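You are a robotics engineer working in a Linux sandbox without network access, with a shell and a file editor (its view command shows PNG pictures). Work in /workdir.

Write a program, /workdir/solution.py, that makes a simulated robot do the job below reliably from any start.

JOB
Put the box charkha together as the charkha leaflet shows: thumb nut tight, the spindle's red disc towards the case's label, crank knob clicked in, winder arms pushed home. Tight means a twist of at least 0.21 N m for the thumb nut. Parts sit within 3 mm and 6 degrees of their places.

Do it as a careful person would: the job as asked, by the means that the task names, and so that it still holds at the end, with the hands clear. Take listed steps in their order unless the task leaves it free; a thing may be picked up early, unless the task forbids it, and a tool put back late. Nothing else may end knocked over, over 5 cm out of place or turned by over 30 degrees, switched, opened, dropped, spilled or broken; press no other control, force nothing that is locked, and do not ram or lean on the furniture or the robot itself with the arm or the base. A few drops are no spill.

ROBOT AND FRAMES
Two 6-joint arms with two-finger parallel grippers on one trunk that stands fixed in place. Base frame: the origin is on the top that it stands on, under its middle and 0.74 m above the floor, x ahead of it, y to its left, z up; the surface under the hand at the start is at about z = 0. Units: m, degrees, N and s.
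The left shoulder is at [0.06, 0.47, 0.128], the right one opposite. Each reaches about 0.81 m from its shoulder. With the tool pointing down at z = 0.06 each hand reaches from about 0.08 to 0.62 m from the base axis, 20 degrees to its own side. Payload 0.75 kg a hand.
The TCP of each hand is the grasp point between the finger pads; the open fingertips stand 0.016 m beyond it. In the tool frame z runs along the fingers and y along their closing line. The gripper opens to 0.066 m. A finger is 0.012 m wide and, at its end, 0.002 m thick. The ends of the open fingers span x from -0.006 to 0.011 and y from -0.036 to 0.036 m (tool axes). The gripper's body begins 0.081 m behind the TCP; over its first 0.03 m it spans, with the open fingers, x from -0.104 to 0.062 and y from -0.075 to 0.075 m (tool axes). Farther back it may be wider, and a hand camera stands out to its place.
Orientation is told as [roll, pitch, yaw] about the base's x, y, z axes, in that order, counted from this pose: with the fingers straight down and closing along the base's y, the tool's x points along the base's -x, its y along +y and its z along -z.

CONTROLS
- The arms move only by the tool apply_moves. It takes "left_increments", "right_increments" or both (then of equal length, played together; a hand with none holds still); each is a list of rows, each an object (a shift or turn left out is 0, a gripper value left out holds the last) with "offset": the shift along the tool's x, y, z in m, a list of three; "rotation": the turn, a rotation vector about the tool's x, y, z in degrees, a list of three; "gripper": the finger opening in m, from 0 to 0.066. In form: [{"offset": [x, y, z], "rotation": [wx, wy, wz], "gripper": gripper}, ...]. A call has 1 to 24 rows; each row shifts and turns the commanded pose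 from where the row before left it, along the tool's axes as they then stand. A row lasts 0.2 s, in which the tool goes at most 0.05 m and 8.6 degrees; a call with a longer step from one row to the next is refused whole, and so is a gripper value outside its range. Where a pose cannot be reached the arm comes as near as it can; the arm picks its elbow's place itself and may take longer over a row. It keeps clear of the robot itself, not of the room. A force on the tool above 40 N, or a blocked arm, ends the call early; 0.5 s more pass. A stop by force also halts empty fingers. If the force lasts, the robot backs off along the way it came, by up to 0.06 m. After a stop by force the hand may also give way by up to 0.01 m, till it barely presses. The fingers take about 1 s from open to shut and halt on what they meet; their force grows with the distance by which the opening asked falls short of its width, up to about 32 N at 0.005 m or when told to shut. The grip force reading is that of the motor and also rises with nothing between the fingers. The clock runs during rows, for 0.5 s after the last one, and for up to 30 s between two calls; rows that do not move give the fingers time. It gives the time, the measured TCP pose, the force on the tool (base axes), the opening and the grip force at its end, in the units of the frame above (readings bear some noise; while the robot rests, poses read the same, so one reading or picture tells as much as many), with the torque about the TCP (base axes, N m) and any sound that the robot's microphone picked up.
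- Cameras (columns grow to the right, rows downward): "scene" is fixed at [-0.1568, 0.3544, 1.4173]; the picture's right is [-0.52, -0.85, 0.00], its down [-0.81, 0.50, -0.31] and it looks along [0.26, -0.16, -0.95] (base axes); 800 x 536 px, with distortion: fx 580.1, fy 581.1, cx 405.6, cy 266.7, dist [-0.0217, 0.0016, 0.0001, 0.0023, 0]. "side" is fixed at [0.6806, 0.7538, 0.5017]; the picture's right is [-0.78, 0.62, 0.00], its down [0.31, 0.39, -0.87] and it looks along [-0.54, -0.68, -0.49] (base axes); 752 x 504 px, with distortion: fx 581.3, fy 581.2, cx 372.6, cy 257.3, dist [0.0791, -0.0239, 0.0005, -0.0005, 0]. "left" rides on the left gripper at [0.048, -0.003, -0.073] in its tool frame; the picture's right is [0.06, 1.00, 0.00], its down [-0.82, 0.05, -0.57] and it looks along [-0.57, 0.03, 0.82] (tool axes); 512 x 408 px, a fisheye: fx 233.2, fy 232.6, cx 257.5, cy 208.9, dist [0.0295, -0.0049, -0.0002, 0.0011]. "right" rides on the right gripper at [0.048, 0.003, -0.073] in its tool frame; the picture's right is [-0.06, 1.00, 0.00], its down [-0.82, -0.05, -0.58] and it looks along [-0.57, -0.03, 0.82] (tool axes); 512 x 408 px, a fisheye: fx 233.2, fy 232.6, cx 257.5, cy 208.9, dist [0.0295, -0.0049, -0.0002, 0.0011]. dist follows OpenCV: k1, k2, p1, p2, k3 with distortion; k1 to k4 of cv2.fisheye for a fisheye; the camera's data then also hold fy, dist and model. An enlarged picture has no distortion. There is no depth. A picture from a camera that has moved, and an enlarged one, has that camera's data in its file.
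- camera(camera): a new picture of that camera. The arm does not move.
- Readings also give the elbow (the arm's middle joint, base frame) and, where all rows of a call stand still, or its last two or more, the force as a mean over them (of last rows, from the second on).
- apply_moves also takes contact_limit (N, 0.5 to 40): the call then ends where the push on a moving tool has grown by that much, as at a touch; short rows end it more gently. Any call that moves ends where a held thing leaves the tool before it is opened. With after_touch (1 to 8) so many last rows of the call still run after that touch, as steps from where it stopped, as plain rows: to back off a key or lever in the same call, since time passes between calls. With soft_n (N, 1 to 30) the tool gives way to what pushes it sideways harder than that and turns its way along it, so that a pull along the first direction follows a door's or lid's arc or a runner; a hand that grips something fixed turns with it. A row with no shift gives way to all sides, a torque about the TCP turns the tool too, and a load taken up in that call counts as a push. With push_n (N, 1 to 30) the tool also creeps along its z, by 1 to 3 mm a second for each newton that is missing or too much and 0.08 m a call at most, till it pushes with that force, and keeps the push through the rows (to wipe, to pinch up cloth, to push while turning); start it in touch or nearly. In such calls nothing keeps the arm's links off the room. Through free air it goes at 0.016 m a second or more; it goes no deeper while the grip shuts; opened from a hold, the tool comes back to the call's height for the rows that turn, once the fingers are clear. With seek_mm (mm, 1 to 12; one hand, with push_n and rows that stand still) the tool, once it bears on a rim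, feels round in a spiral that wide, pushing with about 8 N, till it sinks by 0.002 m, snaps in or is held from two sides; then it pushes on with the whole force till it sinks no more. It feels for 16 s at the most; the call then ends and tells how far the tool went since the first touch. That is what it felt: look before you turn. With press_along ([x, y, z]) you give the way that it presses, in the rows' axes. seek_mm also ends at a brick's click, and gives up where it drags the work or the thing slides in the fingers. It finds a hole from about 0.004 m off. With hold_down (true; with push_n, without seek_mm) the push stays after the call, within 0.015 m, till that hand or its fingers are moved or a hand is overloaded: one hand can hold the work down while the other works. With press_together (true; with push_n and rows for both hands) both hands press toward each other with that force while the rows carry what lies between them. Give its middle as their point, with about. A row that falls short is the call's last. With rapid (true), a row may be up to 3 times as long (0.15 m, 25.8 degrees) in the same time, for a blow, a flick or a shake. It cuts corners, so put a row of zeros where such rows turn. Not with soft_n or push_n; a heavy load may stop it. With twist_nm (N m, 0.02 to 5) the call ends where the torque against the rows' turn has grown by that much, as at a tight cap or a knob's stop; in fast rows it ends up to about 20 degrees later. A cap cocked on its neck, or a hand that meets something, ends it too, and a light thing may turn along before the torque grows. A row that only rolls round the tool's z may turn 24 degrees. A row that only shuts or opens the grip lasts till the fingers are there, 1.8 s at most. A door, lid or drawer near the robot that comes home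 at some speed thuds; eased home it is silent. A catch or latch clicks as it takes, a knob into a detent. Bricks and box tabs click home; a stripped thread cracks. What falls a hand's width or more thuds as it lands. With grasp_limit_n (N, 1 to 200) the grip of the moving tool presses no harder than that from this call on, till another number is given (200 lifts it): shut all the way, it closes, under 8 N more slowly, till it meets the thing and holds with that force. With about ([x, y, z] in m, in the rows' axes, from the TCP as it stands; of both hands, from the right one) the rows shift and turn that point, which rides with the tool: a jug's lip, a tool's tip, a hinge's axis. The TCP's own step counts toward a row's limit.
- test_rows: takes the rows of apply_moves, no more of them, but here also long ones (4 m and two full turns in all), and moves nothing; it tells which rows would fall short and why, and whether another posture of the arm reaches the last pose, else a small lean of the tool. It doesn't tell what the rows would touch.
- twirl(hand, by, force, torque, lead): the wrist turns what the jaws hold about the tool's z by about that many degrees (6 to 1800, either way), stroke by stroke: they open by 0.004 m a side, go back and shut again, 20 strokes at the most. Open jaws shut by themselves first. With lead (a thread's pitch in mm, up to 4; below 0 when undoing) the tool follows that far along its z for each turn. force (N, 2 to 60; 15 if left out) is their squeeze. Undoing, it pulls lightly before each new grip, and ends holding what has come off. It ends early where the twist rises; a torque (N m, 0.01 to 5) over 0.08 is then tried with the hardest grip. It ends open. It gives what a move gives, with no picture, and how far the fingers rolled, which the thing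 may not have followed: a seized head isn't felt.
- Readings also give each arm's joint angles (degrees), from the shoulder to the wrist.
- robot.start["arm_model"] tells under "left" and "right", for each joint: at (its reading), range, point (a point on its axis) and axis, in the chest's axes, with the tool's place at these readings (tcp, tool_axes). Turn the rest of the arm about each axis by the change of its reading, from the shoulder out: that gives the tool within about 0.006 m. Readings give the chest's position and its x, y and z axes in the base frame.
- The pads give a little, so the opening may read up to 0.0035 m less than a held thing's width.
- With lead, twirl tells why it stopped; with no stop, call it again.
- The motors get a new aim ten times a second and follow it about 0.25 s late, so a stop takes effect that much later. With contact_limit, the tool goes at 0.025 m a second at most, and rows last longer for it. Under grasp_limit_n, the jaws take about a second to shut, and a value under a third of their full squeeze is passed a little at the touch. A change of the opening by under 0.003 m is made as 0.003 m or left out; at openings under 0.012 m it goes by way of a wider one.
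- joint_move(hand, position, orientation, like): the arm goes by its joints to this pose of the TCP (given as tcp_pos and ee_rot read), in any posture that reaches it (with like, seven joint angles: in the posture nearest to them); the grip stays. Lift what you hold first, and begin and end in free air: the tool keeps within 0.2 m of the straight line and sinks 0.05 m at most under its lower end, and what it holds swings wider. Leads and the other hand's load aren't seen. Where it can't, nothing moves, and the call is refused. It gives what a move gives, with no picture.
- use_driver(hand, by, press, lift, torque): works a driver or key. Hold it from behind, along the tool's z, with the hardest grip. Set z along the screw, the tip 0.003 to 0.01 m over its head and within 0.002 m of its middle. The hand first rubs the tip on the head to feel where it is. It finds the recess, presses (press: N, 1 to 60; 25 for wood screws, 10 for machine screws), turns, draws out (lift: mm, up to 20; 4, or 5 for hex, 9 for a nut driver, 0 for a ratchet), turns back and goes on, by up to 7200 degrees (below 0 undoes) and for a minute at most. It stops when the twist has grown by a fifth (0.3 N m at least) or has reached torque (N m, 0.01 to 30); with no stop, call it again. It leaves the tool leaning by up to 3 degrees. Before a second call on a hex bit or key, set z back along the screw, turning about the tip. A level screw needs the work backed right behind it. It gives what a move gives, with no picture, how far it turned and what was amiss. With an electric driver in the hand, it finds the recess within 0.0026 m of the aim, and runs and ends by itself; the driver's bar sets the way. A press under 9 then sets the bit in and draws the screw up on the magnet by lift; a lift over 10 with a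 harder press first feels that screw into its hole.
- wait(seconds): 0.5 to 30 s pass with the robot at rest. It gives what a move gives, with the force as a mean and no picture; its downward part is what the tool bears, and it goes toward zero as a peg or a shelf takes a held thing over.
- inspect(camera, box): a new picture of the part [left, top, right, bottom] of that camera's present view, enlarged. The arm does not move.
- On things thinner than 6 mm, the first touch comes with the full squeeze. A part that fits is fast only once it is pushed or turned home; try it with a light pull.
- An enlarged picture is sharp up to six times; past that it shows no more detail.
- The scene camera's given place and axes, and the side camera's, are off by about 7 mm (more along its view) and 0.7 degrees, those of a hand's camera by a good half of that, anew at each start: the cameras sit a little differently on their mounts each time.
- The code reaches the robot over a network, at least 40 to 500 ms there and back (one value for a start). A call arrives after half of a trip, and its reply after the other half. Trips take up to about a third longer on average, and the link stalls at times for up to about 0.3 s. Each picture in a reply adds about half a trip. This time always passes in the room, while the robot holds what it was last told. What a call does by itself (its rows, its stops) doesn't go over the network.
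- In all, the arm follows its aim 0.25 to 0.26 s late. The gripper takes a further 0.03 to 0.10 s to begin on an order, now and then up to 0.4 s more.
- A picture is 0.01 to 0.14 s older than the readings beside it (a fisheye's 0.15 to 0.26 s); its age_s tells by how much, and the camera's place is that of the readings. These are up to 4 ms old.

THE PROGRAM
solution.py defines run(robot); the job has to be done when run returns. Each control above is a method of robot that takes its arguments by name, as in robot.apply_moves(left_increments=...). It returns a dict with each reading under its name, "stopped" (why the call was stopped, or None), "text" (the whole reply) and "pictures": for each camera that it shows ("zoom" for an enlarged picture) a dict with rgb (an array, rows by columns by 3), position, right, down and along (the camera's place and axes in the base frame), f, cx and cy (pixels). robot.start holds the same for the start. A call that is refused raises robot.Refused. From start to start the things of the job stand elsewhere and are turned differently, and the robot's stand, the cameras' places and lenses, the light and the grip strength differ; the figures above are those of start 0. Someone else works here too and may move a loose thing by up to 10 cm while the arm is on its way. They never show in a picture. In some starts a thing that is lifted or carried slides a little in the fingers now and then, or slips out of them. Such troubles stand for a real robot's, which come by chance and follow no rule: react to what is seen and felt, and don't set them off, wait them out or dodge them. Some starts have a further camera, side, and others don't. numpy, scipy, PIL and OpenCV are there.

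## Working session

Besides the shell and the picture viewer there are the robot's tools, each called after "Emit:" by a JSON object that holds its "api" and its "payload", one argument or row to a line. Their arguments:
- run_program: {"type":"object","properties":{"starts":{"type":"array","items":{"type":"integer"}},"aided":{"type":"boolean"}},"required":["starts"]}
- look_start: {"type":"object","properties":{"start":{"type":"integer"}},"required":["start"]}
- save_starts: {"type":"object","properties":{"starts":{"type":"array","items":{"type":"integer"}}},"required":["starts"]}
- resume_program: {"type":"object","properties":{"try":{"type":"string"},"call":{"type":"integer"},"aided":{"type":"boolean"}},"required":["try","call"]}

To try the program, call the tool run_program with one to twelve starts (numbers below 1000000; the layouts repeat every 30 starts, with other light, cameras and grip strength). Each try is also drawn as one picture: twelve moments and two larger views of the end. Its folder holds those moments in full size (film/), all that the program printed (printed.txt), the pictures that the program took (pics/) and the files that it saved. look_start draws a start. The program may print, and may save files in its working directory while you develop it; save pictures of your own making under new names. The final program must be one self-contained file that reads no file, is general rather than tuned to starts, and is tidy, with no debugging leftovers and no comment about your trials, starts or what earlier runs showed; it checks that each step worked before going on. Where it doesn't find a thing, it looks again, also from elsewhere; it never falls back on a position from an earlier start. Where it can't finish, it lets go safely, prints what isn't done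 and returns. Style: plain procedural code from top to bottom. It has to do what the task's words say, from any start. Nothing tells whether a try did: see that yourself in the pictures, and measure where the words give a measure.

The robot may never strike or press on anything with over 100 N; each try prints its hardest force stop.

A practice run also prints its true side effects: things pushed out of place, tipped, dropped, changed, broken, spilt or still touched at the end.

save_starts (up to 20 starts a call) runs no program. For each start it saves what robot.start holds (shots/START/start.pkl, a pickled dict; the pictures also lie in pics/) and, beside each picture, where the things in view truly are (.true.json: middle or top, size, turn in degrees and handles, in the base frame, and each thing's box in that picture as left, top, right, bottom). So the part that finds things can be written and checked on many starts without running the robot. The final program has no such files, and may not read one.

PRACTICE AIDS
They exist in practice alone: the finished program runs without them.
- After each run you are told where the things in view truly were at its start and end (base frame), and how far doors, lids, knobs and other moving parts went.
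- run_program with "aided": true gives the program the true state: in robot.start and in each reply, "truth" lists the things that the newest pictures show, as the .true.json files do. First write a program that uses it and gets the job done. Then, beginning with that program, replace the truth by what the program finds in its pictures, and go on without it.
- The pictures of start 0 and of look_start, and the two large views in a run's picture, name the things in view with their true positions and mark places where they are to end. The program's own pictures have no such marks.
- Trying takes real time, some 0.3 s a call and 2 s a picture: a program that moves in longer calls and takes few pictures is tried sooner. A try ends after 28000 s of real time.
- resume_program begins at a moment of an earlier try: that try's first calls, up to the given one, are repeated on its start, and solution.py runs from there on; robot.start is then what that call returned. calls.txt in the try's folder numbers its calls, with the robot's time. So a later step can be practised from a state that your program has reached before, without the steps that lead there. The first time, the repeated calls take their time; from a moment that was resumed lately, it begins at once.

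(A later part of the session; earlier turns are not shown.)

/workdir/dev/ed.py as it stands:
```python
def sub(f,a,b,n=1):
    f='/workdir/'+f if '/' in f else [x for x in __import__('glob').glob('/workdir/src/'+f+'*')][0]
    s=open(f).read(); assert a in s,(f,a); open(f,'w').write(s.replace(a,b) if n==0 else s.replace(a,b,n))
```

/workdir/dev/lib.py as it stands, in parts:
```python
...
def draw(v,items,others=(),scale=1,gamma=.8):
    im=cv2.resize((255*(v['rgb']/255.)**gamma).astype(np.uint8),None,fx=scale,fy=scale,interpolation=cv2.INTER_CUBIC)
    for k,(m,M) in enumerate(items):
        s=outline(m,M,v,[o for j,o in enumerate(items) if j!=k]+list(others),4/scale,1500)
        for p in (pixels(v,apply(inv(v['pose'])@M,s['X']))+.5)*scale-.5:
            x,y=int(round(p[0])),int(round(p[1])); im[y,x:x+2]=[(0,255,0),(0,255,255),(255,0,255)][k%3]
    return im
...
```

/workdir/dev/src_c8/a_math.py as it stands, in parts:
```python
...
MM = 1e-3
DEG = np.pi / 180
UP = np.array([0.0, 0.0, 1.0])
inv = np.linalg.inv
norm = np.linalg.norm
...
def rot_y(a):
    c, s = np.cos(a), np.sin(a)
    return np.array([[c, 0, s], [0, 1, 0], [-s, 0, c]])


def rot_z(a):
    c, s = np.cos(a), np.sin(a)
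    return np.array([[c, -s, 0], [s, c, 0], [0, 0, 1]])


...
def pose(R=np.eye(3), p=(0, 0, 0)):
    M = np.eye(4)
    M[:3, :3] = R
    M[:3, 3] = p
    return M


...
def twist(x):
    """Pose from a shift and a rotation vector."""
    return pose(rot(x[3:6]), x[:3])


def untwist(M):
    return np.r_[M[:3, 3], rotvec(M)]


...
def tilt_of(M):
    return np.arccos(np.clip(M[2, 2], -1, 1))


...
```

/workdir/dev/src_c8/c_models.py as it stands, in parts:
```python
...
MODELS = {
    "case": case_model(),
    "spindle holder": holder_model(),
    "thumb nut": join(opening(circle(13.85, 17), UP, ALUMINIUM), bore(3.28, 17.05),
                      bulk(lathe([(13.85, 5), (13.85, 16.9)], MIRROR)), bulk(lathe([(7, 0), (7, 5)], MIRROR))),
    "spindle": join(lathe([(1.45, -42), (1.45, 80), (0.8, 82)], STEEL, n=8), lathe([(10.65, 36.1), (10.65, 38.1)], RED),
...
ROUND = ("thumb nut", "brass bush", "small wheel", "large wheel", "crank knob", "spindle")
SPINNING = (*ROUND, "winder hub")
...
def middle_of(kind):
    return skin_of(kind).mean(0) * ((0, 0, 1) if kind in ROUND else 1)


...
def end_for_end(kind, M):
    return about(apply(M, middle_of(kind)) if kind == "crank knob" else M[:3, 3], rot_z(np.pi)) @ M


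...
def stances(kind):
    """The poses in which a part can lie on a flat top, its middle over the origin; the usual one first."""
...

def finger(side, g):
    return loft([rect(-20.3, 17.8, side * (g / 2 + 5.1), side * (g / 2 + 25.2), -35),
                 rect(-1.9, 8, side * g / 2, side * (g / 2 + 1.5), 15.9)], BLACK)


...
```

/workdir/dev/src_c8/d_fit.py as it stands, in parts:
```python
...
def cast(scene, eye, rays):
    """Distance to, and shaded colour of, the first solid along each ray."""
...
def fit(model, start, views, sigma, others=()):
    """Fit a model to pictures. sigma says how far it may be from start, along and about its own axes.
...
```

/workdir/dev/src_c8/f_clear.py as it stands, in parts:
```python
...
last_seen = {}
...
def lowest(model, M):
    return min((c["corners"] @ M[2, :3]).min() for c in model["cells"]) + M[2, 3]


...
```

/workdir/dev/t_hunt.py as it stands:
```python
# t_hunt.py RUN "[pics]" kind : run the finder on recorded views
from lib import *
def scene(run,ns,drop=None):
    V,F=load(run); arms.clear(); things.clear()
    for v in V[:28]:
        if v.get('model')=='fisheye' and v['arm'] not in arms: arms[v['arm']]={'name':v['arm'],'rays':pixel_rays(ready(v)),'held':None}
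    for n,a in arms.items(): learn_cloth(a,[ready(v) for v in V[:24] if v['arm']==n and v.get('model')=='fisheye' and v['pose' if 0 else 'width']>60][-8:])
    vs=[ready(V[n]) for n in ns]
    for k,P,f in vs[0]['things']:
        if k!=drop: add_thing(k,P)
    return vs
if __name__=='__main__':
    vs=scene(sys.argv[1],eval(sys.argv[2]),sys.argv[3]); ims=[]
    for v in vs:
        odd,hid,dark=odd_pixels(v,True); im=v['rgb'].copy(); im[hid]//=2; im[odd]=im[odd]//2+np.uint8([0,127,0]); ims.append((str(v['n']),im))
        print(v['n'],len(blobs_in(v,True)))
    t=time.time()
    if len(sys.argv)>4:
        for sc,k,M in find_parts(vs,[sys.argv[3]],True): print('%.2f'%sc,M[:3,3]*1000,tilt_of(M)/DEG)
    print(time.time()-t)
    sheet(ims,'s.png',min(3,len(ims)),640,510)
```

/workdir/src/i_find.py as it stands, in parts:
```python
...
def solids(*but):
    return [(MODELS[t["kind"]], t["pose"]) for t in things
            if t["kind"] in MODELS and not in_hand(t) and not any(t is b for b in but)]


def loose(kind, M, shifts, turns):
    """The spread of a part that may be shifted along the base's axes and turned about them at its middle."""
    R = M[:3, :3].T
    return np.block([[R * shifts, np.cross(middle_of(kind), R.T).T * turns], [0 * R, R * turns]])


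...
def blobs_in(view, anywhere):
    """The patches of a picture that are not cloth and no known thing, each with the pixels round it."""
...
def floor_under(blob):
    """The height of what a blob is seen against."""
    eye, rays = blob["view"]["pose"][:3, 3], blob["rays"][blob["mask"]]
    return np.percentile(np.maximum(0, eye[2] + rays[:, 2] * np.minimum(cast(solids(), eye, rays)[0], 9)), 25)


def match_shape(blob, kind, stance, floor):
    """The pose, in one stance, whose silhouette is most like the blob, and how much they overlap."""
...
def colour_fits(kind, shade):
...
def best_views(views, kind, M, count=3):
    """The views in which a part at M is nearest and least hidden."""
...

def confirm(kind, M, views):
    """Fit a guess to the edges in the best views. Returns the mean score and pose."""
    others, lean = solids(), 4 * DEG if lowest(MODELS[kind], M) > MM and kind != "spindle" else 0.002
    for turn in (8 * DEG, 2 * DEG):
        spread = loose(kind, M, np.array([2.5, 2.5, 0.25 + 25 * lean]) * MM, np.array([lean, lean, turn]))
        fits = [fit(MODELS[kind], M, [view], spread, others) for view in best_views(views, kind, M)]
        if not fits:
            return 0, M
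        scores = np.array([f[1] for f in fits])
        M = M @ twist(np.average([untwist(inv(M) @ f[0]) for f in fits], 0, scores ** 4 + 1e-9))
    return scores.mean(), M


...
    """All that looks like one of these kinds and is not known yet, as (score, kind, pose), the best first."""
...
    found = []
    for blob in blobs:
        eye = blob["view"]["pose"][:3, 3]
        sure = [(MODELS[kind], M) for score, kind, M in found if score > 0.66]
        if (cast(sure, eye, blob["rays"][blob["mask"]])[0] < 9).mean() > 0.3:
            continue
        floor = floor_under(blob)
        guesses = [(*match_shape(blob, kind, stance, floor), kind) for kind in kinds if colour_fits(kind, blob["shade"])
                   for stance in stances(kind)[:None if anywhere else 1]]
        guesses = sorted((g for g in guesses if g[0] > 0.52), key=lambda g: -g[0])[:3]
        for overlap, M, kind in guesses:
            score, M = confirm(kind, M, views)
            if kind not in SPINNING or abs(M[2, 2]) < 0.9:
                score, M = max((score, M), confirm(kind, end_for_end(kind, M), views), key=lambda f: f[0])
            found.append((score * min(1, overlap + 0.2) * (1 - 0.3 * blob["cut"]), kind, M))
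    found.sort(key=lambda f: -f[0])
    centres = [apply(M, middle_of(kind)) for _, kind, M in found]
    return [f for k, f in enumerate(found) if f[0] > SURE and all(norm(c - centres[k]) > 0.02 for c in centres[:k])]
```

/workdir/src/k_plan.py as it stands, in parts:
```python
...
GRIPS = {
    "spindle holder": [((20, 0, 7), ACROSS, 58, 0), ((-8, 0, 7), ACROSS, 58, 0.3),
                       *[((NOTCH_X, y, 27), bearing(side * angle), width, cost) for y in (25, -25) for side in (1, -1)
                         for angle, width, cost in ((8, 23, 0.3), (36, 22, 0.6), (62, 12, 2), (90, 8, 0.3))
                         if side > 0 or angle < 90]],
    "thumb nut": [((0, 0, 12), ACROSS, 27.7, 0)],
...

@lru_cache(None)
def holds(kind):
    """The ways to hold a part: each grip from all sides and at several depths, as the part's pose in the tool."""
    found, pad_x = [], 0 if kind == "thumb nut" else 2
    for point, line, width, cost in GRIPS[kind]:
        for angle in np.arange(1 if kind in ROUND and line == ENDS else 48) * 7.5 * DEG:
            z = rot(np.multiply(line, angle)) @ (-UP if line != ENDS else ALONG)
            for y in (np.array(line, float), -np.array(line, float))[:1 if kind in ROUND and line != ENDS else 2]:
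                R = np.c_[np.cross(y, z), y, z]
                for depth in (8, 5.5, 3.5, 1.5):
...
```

```bash
cd /workdir/dev; grep -n "TROUBLE\|plan\|grip" ../runs/031_start71/log.txt | head -5 | cut -c1-130; python3 t_hunt.py 031_start71 "[30,31,32]" "spindle holder" go 2>&1 | tail -4; cat ../src/d_fit.py | sed -n '120,216p'
```

```text
20:[p28 243s c61] plan spindle holder 0.45 left goal width 58 depth 0.27 least 3.00 tilt 0.01
24:[p30 299s c72]   grip spindle holder 0.86 [-0.4  -0.13  0.19] [-0.12  0.08  0.03] w 57.50
27:[p30 304s c73] TROUBLE the left hand was stopped on its way (stopped in row 4 (left hand): the held thing left the tool; the co
31:[p64 610s c156] TROUBLE the spindle holder is not to be found
35:[p98 870s c239] TROUBLE the spindle holder is not to be found
30 2
31 2
32 3
2.834763526916504

def strength(change, step):
    """How much of a measured change in tone counts: all that goes with the expected step, else a part of it."""
    return np.maximum((change * step).sum(-1), np.where(step.any(-1), 0.6, 0.75) * norm(change, axis=-1))


def likeness(change, step):
    """How well measured changes in tone agree with the expected steps, from 0 to 1."""
    along = np.maximum(strength(change, step), 0) ** 2
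    return along / (along + 0.25) * along / ((change * change).sum(-1) + 1e-6)


def read_at(image, u):
    u = u.astype(np.float32)
    return cv2.remap(image, u[..., 0], u[..., 1], cv2.INTER_LINEAR, borderMode=cv2.BORDER_REPLICATE)


def search(sets, M, spread, rng, count=700):
    """A coarse-to-fine random search for the twist that lays the samples on like edges."""
    lin = []
    for view, samples in sets:
        pick = slice(None, None, 1 + len(samples["X"]) * len(sets) // 160)
        lin.append((view, samples["step"][pick].astype(np.float32), samples["weight"][pick],
                    *[a[pick] for a in linearise(samples, M, view)]))
    x = rng.standard_normal((count, 6)) @ spread.T
    x[0], size, to_sigma = 0, 1.0, inv(spread)
    while True:
        score, finest = -0.01 * (norm(x @ to_sigma.T, axis=1) ** 2) / 6, True
        for view, step, weight, u, n, J in lin:
            reach = size * np.sqrt(((n[:, None] @ J @ spread) ** 2).sum((1, 2)).mean())
            level = int(np.clip(np.ceil(np.log2(reach / 3.5)), 0, 4))
            finest &= reach < 1.6
            at = (u + (x @ J.reshape(-1, 6).T).reshape(len(x), -1, 2)) / 2 ** level
            image = toned(view, level)
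            change = read_at(image, at + 1.3 * n) - read_at(image, at - 1.3 * n)
            score += likeness(change, step) @ weight / weight.sum() / len(lin)
        best = x[np.argsort(-score)[:12]]
        if finest or size < 0.02:
            return best[0]
        size /= 2
        x = best[np.arange(count // 2) % 12] + size * rng.standard_normal((count // 2, 6)) @ spread.T
        x[:12] = best


def edge_offsets(view, samples, u, n, reach):
    """For each sample, the likeliest edge along its normal: its change in tone, its distance and its likeness."""
    s = np.arange(-reach - 3, reach + 3.01, 0.5)
    line = u[:, None] + s[:, None] * n[:, None]
    side = 1.5 * np.c_[n[:, 1], -n[:, 0]][:, None]
    profile = sum(read_at(toned(view), line + k * side) for k in (-1, 0, 1)) / 3
    k = np.arange(-5, 6) * 0.5
    kernel = k * np.exp(-k * k / 1.3)
    change = cv2.filter2D(profile, -1, (3 * kernel / (kernel @ k))[None].astype(np.float32))[:, 5:-5]
    s = s[6:-6]
    along = strength(change, samples["step"][:, None])
    peak = (along[:, 1:-1] > along[:, :-2]) & (along[:, 1:-1] >= along[:, 2:])
    like = likeness(change[:, 1:-1], samples["step"][:, None]) * peak
    j, i = (like * np.exp(-(s / reach) ** 2)).argmax(1), np.arange(len(u))
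    a, b, c = along[i, j], along[i, j + 1], along[i, j + 2]
    return change[i, j + 1], s[j] + np.clip(0.25 * (a - c) / np.minimum(a - 2 * b + c, -1e-6), -0.5, 0.5), like[i, j]


def fit(model, start, views, sigma, others=()):
    """Fit a model to pictures. sigma says how far it may be from start, along and about its own axes.

    Blur shifts an edge towards its darker side, so that shift is fitted too, for each of the three tones.
    Returns the pose, the share of its outline that lies on like edges, and the pose's covariance.
    """
    spread = np.diag(sigma) if np.ndim(sigma) == 1 else sigma
    prior = np.diag([0, 0, 0, 0, 0, 0, 8.0, 16, 16])
    prior[:6, :6] = inv(spread @ spread.T)
    M, H, score, x = start, prior, 0.0, np.zeros(9)
    for stage, reaches in enumerate([(), (4, 3), (2.5, 2, 2)]):
        sets = [(v, outline(v.get("subject", model), M, v, others)) for v in views]
        sets = [(v, s) for v, s in sets if len(s["X"]) >= 8]
        if not sets:
            return start, 0.0, spread @ spread.T
        if stage == 0:
            M = M @ twist(search(sets, M, spread, np.random.default_rng(0)))
        for reach in reaches:
            rows = []
            for view, samples in sets:
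                u, n, J = linearise(samples, M, view)
                change, d, like = edge_offsets(view, samples, u, n, reach)
                rows.append(np.c_[(n[:, None] @ J)[:, 0], np.tanh(change / 3), d, like, samples["weight"]])
            rows = np.vstack(rows)
            J, d, like, weight = rows[:, :9], *rows[:, 9:].T
            x, away = np.r_[np.zeros(6), x[6:]], np.r_[untwist(inv(start) @ M), 0, 0, 0]
            for width in (0.8, 0.55, 0.35, 0.35) if reach == 4 else (0.35,) * 4:
                w = like * weight / (1 + ((d - J @ x) / (width * reach)) ** 2) ** 2
                H = prior + J.T @ (J * w[:, None])
                x = np.linalg.solve(H, J.T @ (w * d) - prior @ away)
            M = M @ twist(x[:6])
            score = np.average(np.minimum(1, like / 0.4) * (np.abs(d - J @ x) < 1.2), weights=weight)
    return M, score, inv(H)[:6, :6]
```

View /workdir/dev/s.png

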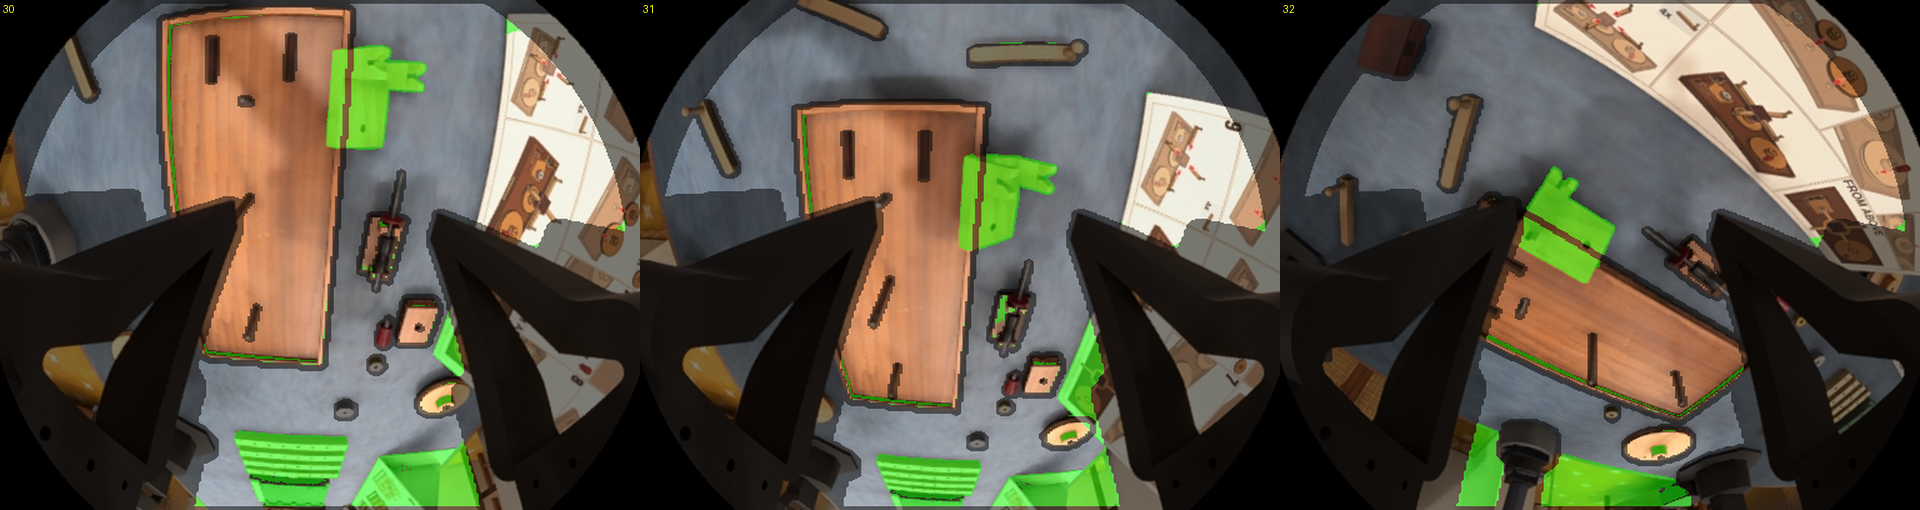

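```bash
cd /workdir/dev; cat > e1.py <<'EOF'
from ed import sub
sub('c_','''def finger(side, g):''','''@lru_cache(None)
def slants(kind):
    """The same for a part that leans on something, at all slants."""
    tilts = np.arange(8, 180, 10) * DEG if kind in ROUND else np.arccos(np.linspace(0.99, -0.99, 120))
    turns = [rot_y(tilt) @ rot_z(2.4 * k) for k, tilt in enumerate(tilts)]
    return [pose(R, -R @ middle_of(kind) * (1, 1, 0) - lowest(MODELS[kind], pose(R)) * UP) for R in turns]


def finger(side, g):''')
s=open('/workdir/src/i_find.py').read()
a=s.index('def confirm('); b=s.index('    found.sort(key=lambda f: -f[0])')
s=s[:a]+'''def confirm(kind, M, views, lean=0.002):
    """Fit a guess to the edges in the best views; it may lean by so much. Returns the mean score and pose."""
    others = solids()
    for turn, share in ((8 * DEG, 1), (2 * DEG, 0.3)):
        spread = loose(kind, M, np.array([2.5, 2.5, 0.2 + 40 * lean * share]) * MM, np.r_[[lean * share] * 2, turn])
        fits = [fit(MODELS[kind], M, [view], spread, others) for view in best_views(views, kind, M)]
        if not fits:
            return 0, M
        scores = np.array([f[1] for f in fits])
        M = M @ twist(np.average([untwist(inv(M) @ f[0]) for f in fits], 0, scores ** 4 + 1e-9))
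    return scores.mean(), M


def explain(blob, options, views, count, lean):
    """The (score, kind, pose) of those few of the options (kind, stance) that look most like the blob."""
    floor, found = floor_under(blob), []
    guesses = [(*match_shape(blob, kind, stance, floor), kind) for kind, stance in options if colour_fits(kind, blob["shade"])]
    lean = max(lean, 3 * DEG * (floor > MM))
    for overlap, M, kind in sorted((g for g in guesses if g[0] > 0.52), key=lambda g: -g[0])[:count]:
        score, M = confirm(kind, M, views, lean)
        if kind not in SPINNING or abs(M[2, 2]) < 0.9:
            score, M = max((score, M), confirm(kind, end_for_end(kind, M), views, lean), key=lambda f: f[0])
        found.append((score * min(1, overlap + 0.2) * (1 - 0.3 * blob["cut"]), kind, M))
    return found


def find_parts(views, kinds, anywhere=False):
    """All that looks like one of these kinds and is not known yet, as (score, kind, pose), the best first."""
    blobs = sorted((b for v in views for b in blobs_in(v, anywhere)), key=lambda b: b["middle"][2] + 2 * b["cut"])
    found = []
    for blob in blobs:
        eye = blob["view"]["pose"][:3, 3]
        sure = [(MODELS[kind], M) for score, kind, M in found if score > 0.66]
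        if (cast(sure, eye, blob["rays"][blob["mask"]])[0] < 9).mean() > 0.3:
            continue
        flat = explain(blob, [(kind, M) for kind in kinds for M in stances(kind)[:None if anywhere else 1]], views, 3, 0.002)
        found += flat
        if anywhere and all(f[0] < 0.78 for f in flat):
            place = eye - blob["middle"] * eye[2] / blob["middle"][2]
            near = [kind for kind in kinds if kind in GRIPS and norm((last_seen.get(kind, UP) - place)[:2]) < 0.2]
            leaning = explain(blob, [(kind, M) for kind in near for M in slants(kind)], views, 6, 8 * DEG)
            found += [(score - 0.05, kind, M) for score, kind, M in leaning]
'''+s[b:]
s=s.replace('''if kind in GRIPS and norm((last_seen.get(kind, UP) - place)[:2]) < 0.2]''','''if kind in last_seen and norm((last_seen[kind] - place)[:2]) < 0.2]''')
open('/workdir/src/i_find.py','w').write(s)
sub('dev/t_hunt.py',"    t=time.time()\n","    t=time.time(); last_seen[sys.argv[3]]=vs[0]['pose'][:3,3]+vs[0]['pose'][:3,2]*.2\n")
sub('dev/t_hunt.py',"print('%.2f'%sc,M[:3,3]*1000,tilt_of(M)/DEG)","print('%.2f'%sc,M[:3,3]*1000,'%.0f'%(tilt_of(M)/DEG),'low %.1f'%(lowest(MODELS[k],M)/MM)); ims+=[('f',draw(v,[(MODELS[k],M)])) for v in vs[:3]]*(len(ims)<4)")
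EOF
python3 e1.py; python3 t_hunt.py 031_start71 "[30,31]" "spindle holder" go 2>&1 | tail -4
```

```text
30 2
31 2
0.69 [384.3  141.08  21.28] 42 low 1.9
5.55665397644043
```

View /workdir/dev/s.png

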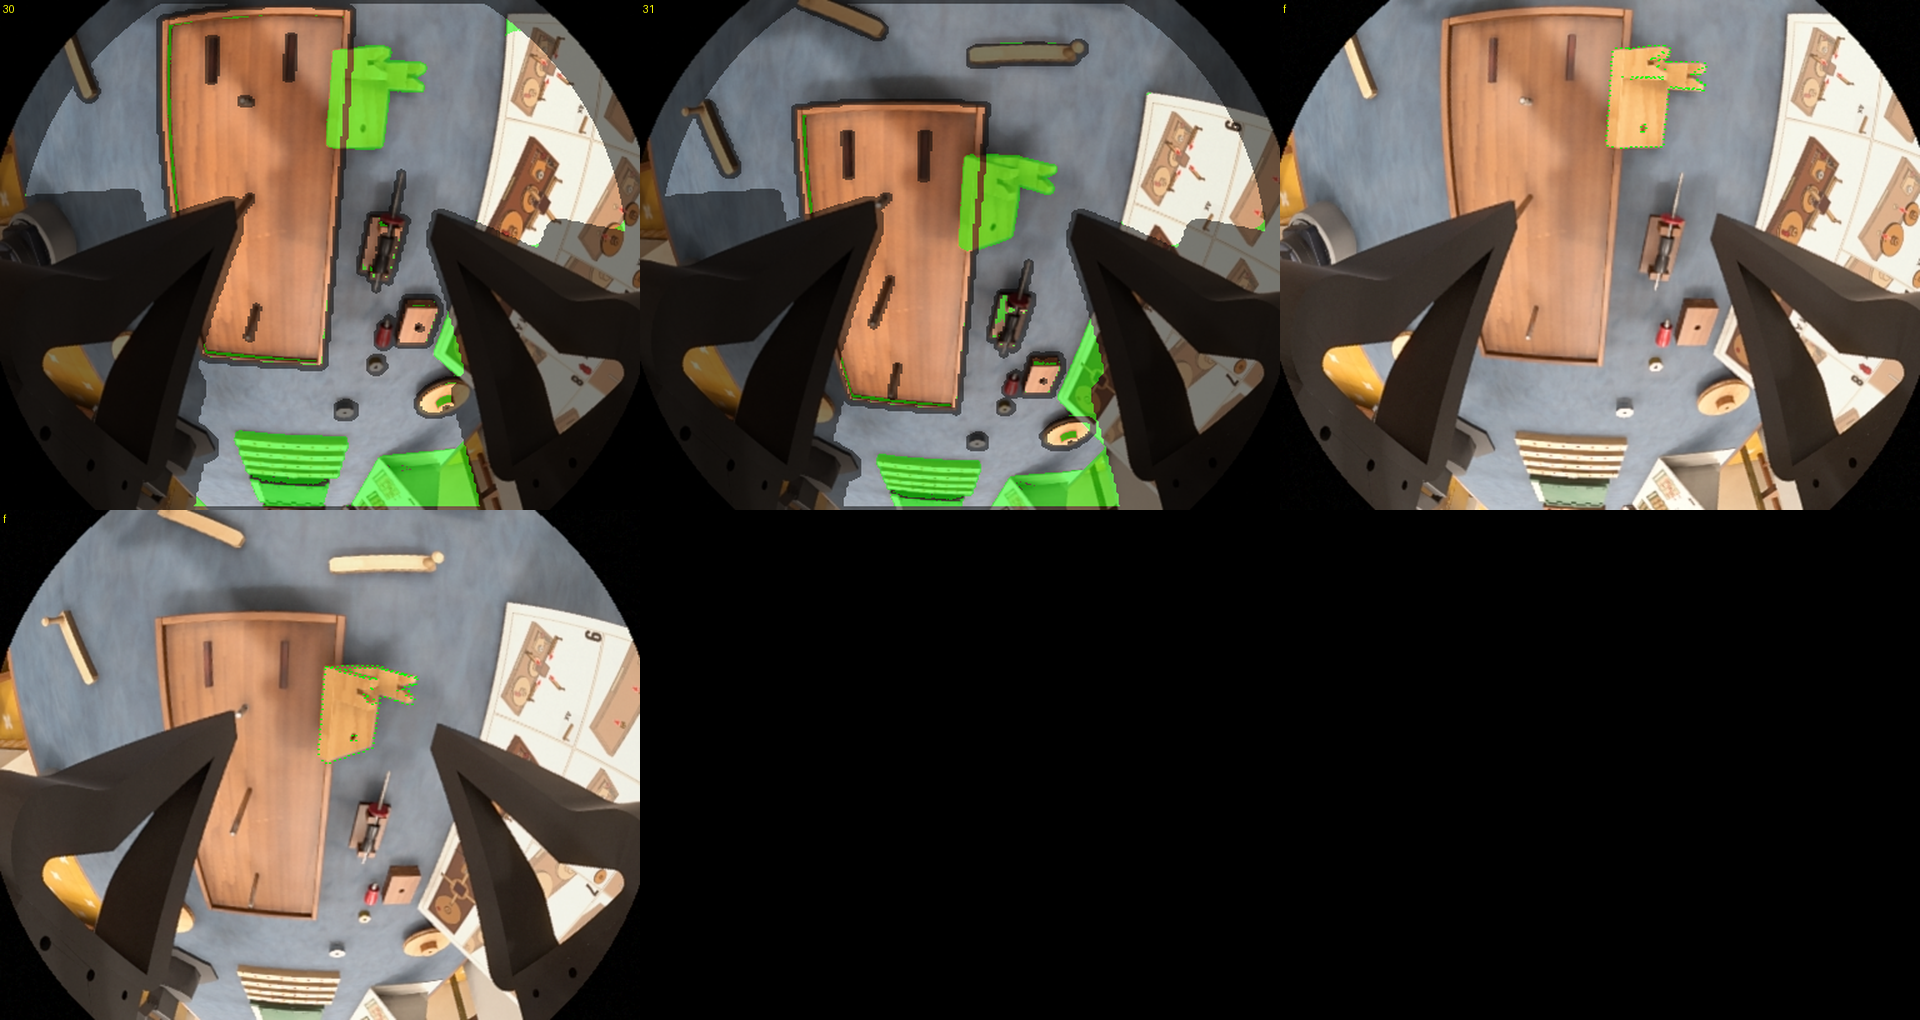

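```bash
cd /workdir; ls; wc -l src/*; cat build.sh; cat dev/ed.py
```

```text
build.sh
dev
pics
runs
shots
solution.py
src
start0
   104 src/a_math.py
    90 src/b_solids.py
   159 src/c_models.py
   216 src/d_fit.py
   211 src/e_arm.py
   151 src/f_clear.py
    64 src/g_look.py
    54 src/h_calib.py
   248 src/i_find.py
   143 src/j_survey.py
   279 src/k_plan.py
   225 src/l_handle.py
   363 src/m_fitting.py
   192 src/n_steps.py
  2499 total
#!/bin/bash
# build.sh [dev script]: concatenates src into solution.py; "final" strips the debug lines
cd /workdir
if [ "$1" == final ]; then cat src/*.py | grep -v '#DBG' > solution.py
else cat src/*.py dev/hooks.py ${1:+dev/$1.py} > solution.py; fi
python3 -c "import ast;ast.parse(open('solution.py').read())" && wc -l solution.py
def sub(f,a,b,n=1):
    f='/workdir/'+f if '/' in f else [x for x in __import__('glob').glob('/workdir/src/'+f+'*')][0]
    s=open(f).read(); assert a in s,(f,a); open(f,'w').write(s.replace(a,b) if n==0 else s.replace(a,b,n))
```

```bash
cd /workdir; cat src/k_plan.py
```

```text
# ---------------------------------------------------------------- choosing grasps

ACROSS, ALONG, ENDS = (0, 1, 0), (1, 0, 0), (0, 0, 1)
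# Where a part may be pinched: the point, the closing line, the width, and a cost unless it can be fitted held so.
GRIPS = {
    "spindle holder": [((20, 0, 7), ACROSS, 58, 0), ((-8, 0, 7), ACROSS, 58, 0.3),
                       *[((NOTCH_X, y, 27), bearing(side * angle), width, cost) for y in (25, -25) for side in (1, -1)
                         for angle, width, cost in ((8, 23, 0.3), (36, 22, 0.6), (62, 12, 2), (90, 8, 0.3))
                         if side > 0 or angle < 90]],
    "thumb nut": [((0, 0, 12), ACROSS, 27.7, 0)],
    "spindle": [((0, 0, 8), ACROSS, 13.5, 0)],
    "brass bush": [((0, 0, 7), ACROSS, 18, 0)],
    "small wheel": [((0, 0, 34), ACROSS, 30.4, 0)],
    "large wheel": [((0, 0, 22), ACROSS, 30.6, 0)],
    "crank knob": [((0, 0, 30), ACROSS, 17.8, 0), ((0, 0, 20.5), ENDS, 41, 0.3)],
    "winder hub": [((0, 0, 28), ACROSS, 50, 0), ((0, 0, 21), ENDS, 42, 0.5)],
    "winder arm": [((14, 0, 7), ACROSS, 12.2, 0), ((-25, 0, 7), ACROSS, 12.2, 0.3), ((0, 0, 6), ENDS, 12.2, 0.3),
                   *[((37, 0, 23), bearing(angle), 8, 0.3) for angle in range(0, 180, 30)]],
}
REGRASP_COST = 1.2
EYE, SIGHT = np.array([48, 0, -73]) * MM, unit(np.array([-0.57, 0, 0.82]))


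def opening_for(width):
    return min(OPEN, round(width + 13))


def blindness(kind, tool):
    """The cost of a hold with which the camera does not see the part go into its seat."""
    if kind == "crank knob":
        return 1.5 * (unit(apply(tool, EYE))[2] > np.cos(35 * DEG))
    socket = apply(inv(tool), np.array([-76, 0, -12]) * MM)
    return 3 * (kind == "winder arm" and unit(socket - EYE) @ SIGHT < np.cos(62.5 * DEG))


@lru_cache(None)
def holds(kind):
    """The ways to hold a part: each grip from all sides and at several depths, as the part's pose in the tool."""
    found, pad_x = [], 0 if kind == "thumb nut" else 2
    for point, line, width, cost in GRIPS[kind]:
        for angle in np.arange(1 if kind in ROUND and line == ENDS else 48) * 7.5 * DEG:
            z = rot(np.multiply(line, angle)) @ (-UP if line != ENDS else ALONG)
            for y in (np.array(line, float), -np.array(line, float))[:1 if kind in ROUND and line != ENDS else 2]:
                R = np.c_[np.cross(y, z), y, z]
                for depth in (8, 5.5, 3.5, 1.5):
                    tool = pose(R, (point - R @ (pad_x, 0, 16 - depth)) * MM)
                    if gap_to(gripper(opening_for(width)), tool, skin_of(kind), 5 * MM) > 1.4 * MM:
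                        found.append({"grip": inv(tool), "width": width, "cost": 0.06 * (8 - depth) + cost,
                                      "fits": not cost and (kind != "thumb nut" or angle == 0),
                                      "blind": blindness(kind, tool)})
    return found


def spins(kind):
    count = 24 if kind in ROUND else 4 if kind == "winder hub" else 1
    return [upright((0, 0, 0), k * 2 * np.pi / count) for k in range(count)]


def squared(kind, M):
    """The pose of a round part that lies on its side, rolled so that its y is level."""
    if kind not in ROUND or abs(M[2, 2]) > 0.9:
        return M
    return M @ upright((0, 0, 0), np.arctan2(M[2, 1], M[2, 0]))


def strain(q, M):
    """How awkward a pose of the tool is: leaning, stretched or near a joint's end."""
    near_end = np.clip(3 - np.minimum(q - LOWEST, HIGHEST - q) / LEEWAY, 0, 3)
    return (np.arccos(min(1, -M[2, 2])) / (42 * DEG)) ** 2 + 0.12 * (near_end ** 2).sum() + 0.02 * abs(q[5])


def near_robot(arm, M):
    return norm(M[:2, 3] - arm["shoulder"][:2]) < 0.2 or norm(M[:2, 3]) < 0.14


def robot_allows(arm, M, width):
    """Ask the robot whether it would let the tool get there, so near its own base or mast."""
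    way = [*np.linspace(arm["command"], aim(arm, shift(0.1, 0, 0.12) @ M), 7), aim(arm, shift(0, 0, 0.06) @ M), aim(arm, M)]
    poses = [links(arm, q)[2] for q in way]
    rows = [{"offset": s[:3].tolist(), "rotation": np.degrees(s[3:]).tolist(), "gripper": opening_for(width) * MM}
            for s in (untwist(inv(A) @ B) for A, B in zip(poses, poses[1:]))]
    return "%d (" % len(rows) not in arm["robot"].test_rows(**{arm["name"] + "_increments": rows})["text"]


def spot(M, out=UP, stroke=0.0):
    """A pose at which a part is taken or let go, and the way along which it is freed from there."""
    return {"pose": M, "out": out, "stroke": stroke}


def seat(base, R, p, stroke, way=UP, tip=(0, 0, 0), **more):
    """A spot given in mm in the frame of the thing that takes the part; tip is where the part meets it first."""
    return on_base({"base": base, "local": pose(R, np.multiply(p, MM)), "way": np.array(way, float),
                    "stroke": stroke * MM, "tip": np.multiply(tip, MM), **more})


def on_base(s):
    """The seat, where its base is now believed to be."""
    M = s["base"]["pose"]
    return dict(s, pose=M @ s["local"], out=M[:3, :3] @ s["way"])


def site(thing, spots, least=3 * MM):
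    """Spots for a part, in all the turns that look the same, with what stands round them."""
    kind, points = thing["kind"], obstacles(thing)
    near = np.any([(np.abs(points - s["pose"][:3, 3]) < 0.33).all(1) for s in spots], 0)
    options = [dict(s, pose=squared(kind, s["pose"]) @ S, spin=rotvec(S)[2], foot=lowest(MODELS[kind], s["pose"]))
               for s in spots for S in spins(kind)]
    return {"options": options, "points": points[near], "least": least, "known": {}}


def from_above(M):
    """Whether the tool points downwards, with its closing line level."""
    return M[2, 2] < -0.25 and abs(M[2, 1]) < 0.15


def best_reach(arm, hold, place):
    """The easiest clear way to have that hold on the part at that site: (cost, the tool's pose, the spot)."""
    key = arm["name"], hold["grip"].tobytes()
    if key not in place["known"]:
        options, g, least = [], opening_for(hold["width"]), place["least"]
        tool, spare = inv(hold["grip"]), 1 if least > 2 * MM else 0.6
        for s in place["options"]:
            M = s["pose"] @ tool
            if from_above(M) and in_range(aim(arm, M), spare):
                free = shift(*s["out"] * (s["stroke"] + 15 * MM)) @ M
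                q = aim(arm, free)
                if in_range(q, 0.8 * spare) and in_range(aim(arm, shift(0, 0, 25 * MM) @ free), 0.5 * spare):
                    options.append((strain(q, M) + s.get("keep_turn", 0) * abs(s["spin"]), len(options), M, q, s))
        best = (np.inf, None, None)
        for cost, _, M, q, s in sorted(options):
            if cost < best[0] and lowest(gripper(g), M) > s["foot"] + min(0.9 * MM, least):
                gap = arm_gap(arm, aim(arm, M), g, place["points"])
                gap = min(gap, arm_gap(arm, q, g, place["points"])) if gap > least else gap
                cost += 0.6 * max(0, 1 - gap / (7 * MM)) ** 2
                if gap > least and cost < best[0]:
                    best = (cost, M, s)
        place["known"][key] = best
    return place["known"][key]


def reachable(options, place):
    """Those of the (cost, arm, hold) that can be had at a site, with its cost added, the best first."""
    found = [(cost + best_reach(arm, hold, place)[0], arm, hold) for cost, arm, hold in options]
    return sorted((f for f in found if f[0] < np.inf), key=lambda f: f[0])


def cheapest(options, place, limit=np.inf):
    """The first of these alone, if it costs less than the limit."""
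    best = (limit, None, None)
    for cost, arm, hold in options:
        if cost < best[0]:
            best = min(best, (cost + best_reach(arm, hold, place)[0], arm, hold), key=lambda b: b[0])
    return best


def free_places(thing):
    """Places on the cloth or in the case where a part can be set down, each with the room round it."""
    case, kind = the("case")["pose"], thing["kind"]
    radius = norm((skin_of(kind) - middle_of(kind))[:, :2 + (kind in ("spindle", "crank knob"))], axis=1).max()
    points = obstacles(thing)
    inside = (np.abs(apply(inv(case), points)[:, :2]) < (0.182, 0.072)).all(1) & (points[:, 2] < (FLOOR + 1) * MM)
    places = [np.array([x, y, 0]) for x in np.arange(0.14, 0.5, 0.02) for y in np.arange(-0.3, 0.42, 0.02)]
    places = [p for p in places if (np.abs(apply(inv(case), p)[:2]) > (0.19, 0.08)).any()]
    places += [apply(case, np.array([x, y, FLOOR]) * MM) for x in range(-70, 180, 15) for y in range(-45, 46, 15)]
    room = cKDTree(points[~inside][:, :2]).query(np.array(places)[:, :2])[0] - radius
    return [(p, r) for p, r in zip(places, room) if r > 12 * MM]


def stopovers(thing, first, second):
    """A few places, well apart, where one arm can set a part down for the other or for itself."""
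    def awkward(place):
        p, room = place
        return (max(abs(norm(p - arm["shoulder"]) - 0.4) for arm in (first, second)) + 2 * max(0, 0.04 - room)
                + max(0, 0.22 - p[0]) + 0.1 * norm(p - thing["pose"][:3, 3]) + 2 * p[2])

    chosen = []
    for p, _ in sorted(free_places(thing), key=awkward):
        if len(chosen) < 6 and all(norm(p - c) > 0.05 for c in chosen):
            chosen.append(p)
    return chosen


def rests(kind, places, stance):
    """Spots at these places for a part in one stance, turned every way."""
    turns = 1 if kind in ROUND and abs(stance[2, 2]) > 0.999 else 12
    return [spot(upright(p, k * 30 * DEG) @ stance) for p in places for k in range(turns)]


def like_usual(kind, M):
    """How near a part at M is to its usual stance, from -1 to 1."""
    return M[2, :3] @ stances(kind)[0][2, :3]


def every_hold(thing):
    """All (cost, arm, hold) for a part; a hold costs more for each like one that came to nothing."""
    def failures(arm, hold):
        return sum(name == arm["name"] and norm(untwist(inv(grip) @ hold["grip"]) / np.repeat((0.02, 10 * DEG), 3)) < 1
                   for name, grip in thing["failed"])

    return [(hold["cost"] + 0.7 * failures(arm, hold), arm, hold)
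            for hold in holds(thing["kind"]) for arm in arms.values()]


def ways_to_take(thing, every):
    """The holds that can be had on a part where it is, and its site; with less room to spare if need be."""
    s = on_base(thing["seat"]) if "seat" in thing else spot(None)
    for least in (3 * MM, 0, -4 * MM):
        here = site(thing, [spot(thing["pose"], s["out"], s["stroke"])], least)
        usable = []
        for rank, (cost, arm, hold) in enumerate(reachable(every, here)):
            M = best_reach(arm, hold, here)[1]
            if not near_robot(arm, M) or rank < 150 and robot_allows(arm, M, hold["width"]):
                usable.append((cost, arm, hold))
        if usable:
            return usable, here
    if "seat" not in thing:
        dismiss(thing)
    raise Trouble("no hand can take the %s" % thing["kind"])


def fitting(options):
    return sorted(((cost + hold["blind"], arm, hold) for cost, arm, hold in options if hold["fits"]), key=lambda o: o[0])


def by_way_of(thing, stance, firsts, seconds, best):
    """A spot where one of the first holds can leave a part for one of the second, if that beats the best plan."""
    floor = firsts[0][0] + seconds[0][0] + REGRASP_COST if seconds else np.inf
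    pairs = [(a, b) for a in arms.values() for b in arms.values()
             if any(f[1] is a for f in firsts) and any(s[1] is b for s in seconds)]
    places = [(rank, tuple(p)) for pair in pairs if best[0] > floor for rank, p in enumerate(stopovers(thing, *pair))]
    for rank, p in sorted(places):
        for rest_spot in rests(thing["kind"], [p], stance):
            if best[0] > floor + 0.3 * rank:
                between = site(thing, [rest_spot])
                second = cheapest(seconds, between, best[0] - firsts[0][0] - REGRASP_COST)
                first = second[1] and cheapest(firsts, between, best[0] - second[0] - REGRASP_COST)
                if first and first[1]:
                    best = (first[0] + second[0] + REGRASP_COST, *first[1:], best_reach(*first[1:], between)[2])
    return best


def plan_turn(thing, usable, here):
    """A way to bring a part nearer to its usual stance, at once or from a better place; else just to a free place."""
    kind, now, best = thing["kind"], thing["pose"], (np.inf, None, None, None)
    places = sorted({tuple(p) for arm in arms.values() if any(u[1] is arm for u in usable)
                     for p in stopovers(thing, arm, arm)})
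    steep = [o for o in every_hold(thing) if any(from_above(s["pose"] @ inv(o[2]["grip"])) for s in here["options"])]
    for stance in sorted(stances(kind), key=lambda stance: -like_usual(kind, stance)):
        if best[1] is None and like_usual(kind, stance) > like_usual(kind, now) - 0.1:
            there = site(thing, rests(kind, places, stance))
            first = cheapest(usable, there)
            best = (*first, first[1] and best_reach(*first[1:], there)[2])
            for lying in stances(kind):
                if best[1] is None and alike(kind, lying[2, :3], now[2, :3]):
                    best = by_way_of(thing, lying, usable, reachable(steep, there), best)
    return best


def plan_carry(thing, seats, direct=True):
    """How to take a part for one of its seats: (arm, hold, tool pose, a spot to take it anew from or None)."""
    kind, goal, every = thing["kind"], site(thing, seats), every_hold(thing)
    finishing = reachable(fitting(every), goal)
    if not finishing:
        goal = site(thing, seats, 0)
        finishing = reachable(fitting(every), goal)
    if not finishing:
        raise Trouble("no hand can get the %s to its seat" % kind)
    usable, here = ways_to_take(thing, every)
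    best = (*cheapest(fitting(usable) if direct else [], goal), None)
    best = by_way_of(thing, stances(kind)[0], usable, finishing, best)
    if best[1] is None:
        best = plan_turn(thing, usable, here)
    cost, arm, hold, stopover = best
    if arm is None:
        raise Trouble("no grasp gets the %s to its place" % kind)
    note("plan", kind, cost, arm["name"], "goal" if stopover is None else stopover["pose"][:3, 3], "width", hold["width"], "depth", hold["cost"], "least", here["least"] / MM, "tilt", tilt_of(best_reach(arm, hold, here)[1] @ pose(DOWN)) / DEG)  #DBG
    return arm, hold, best_reach(arm, hold, here)[1], stopover
```

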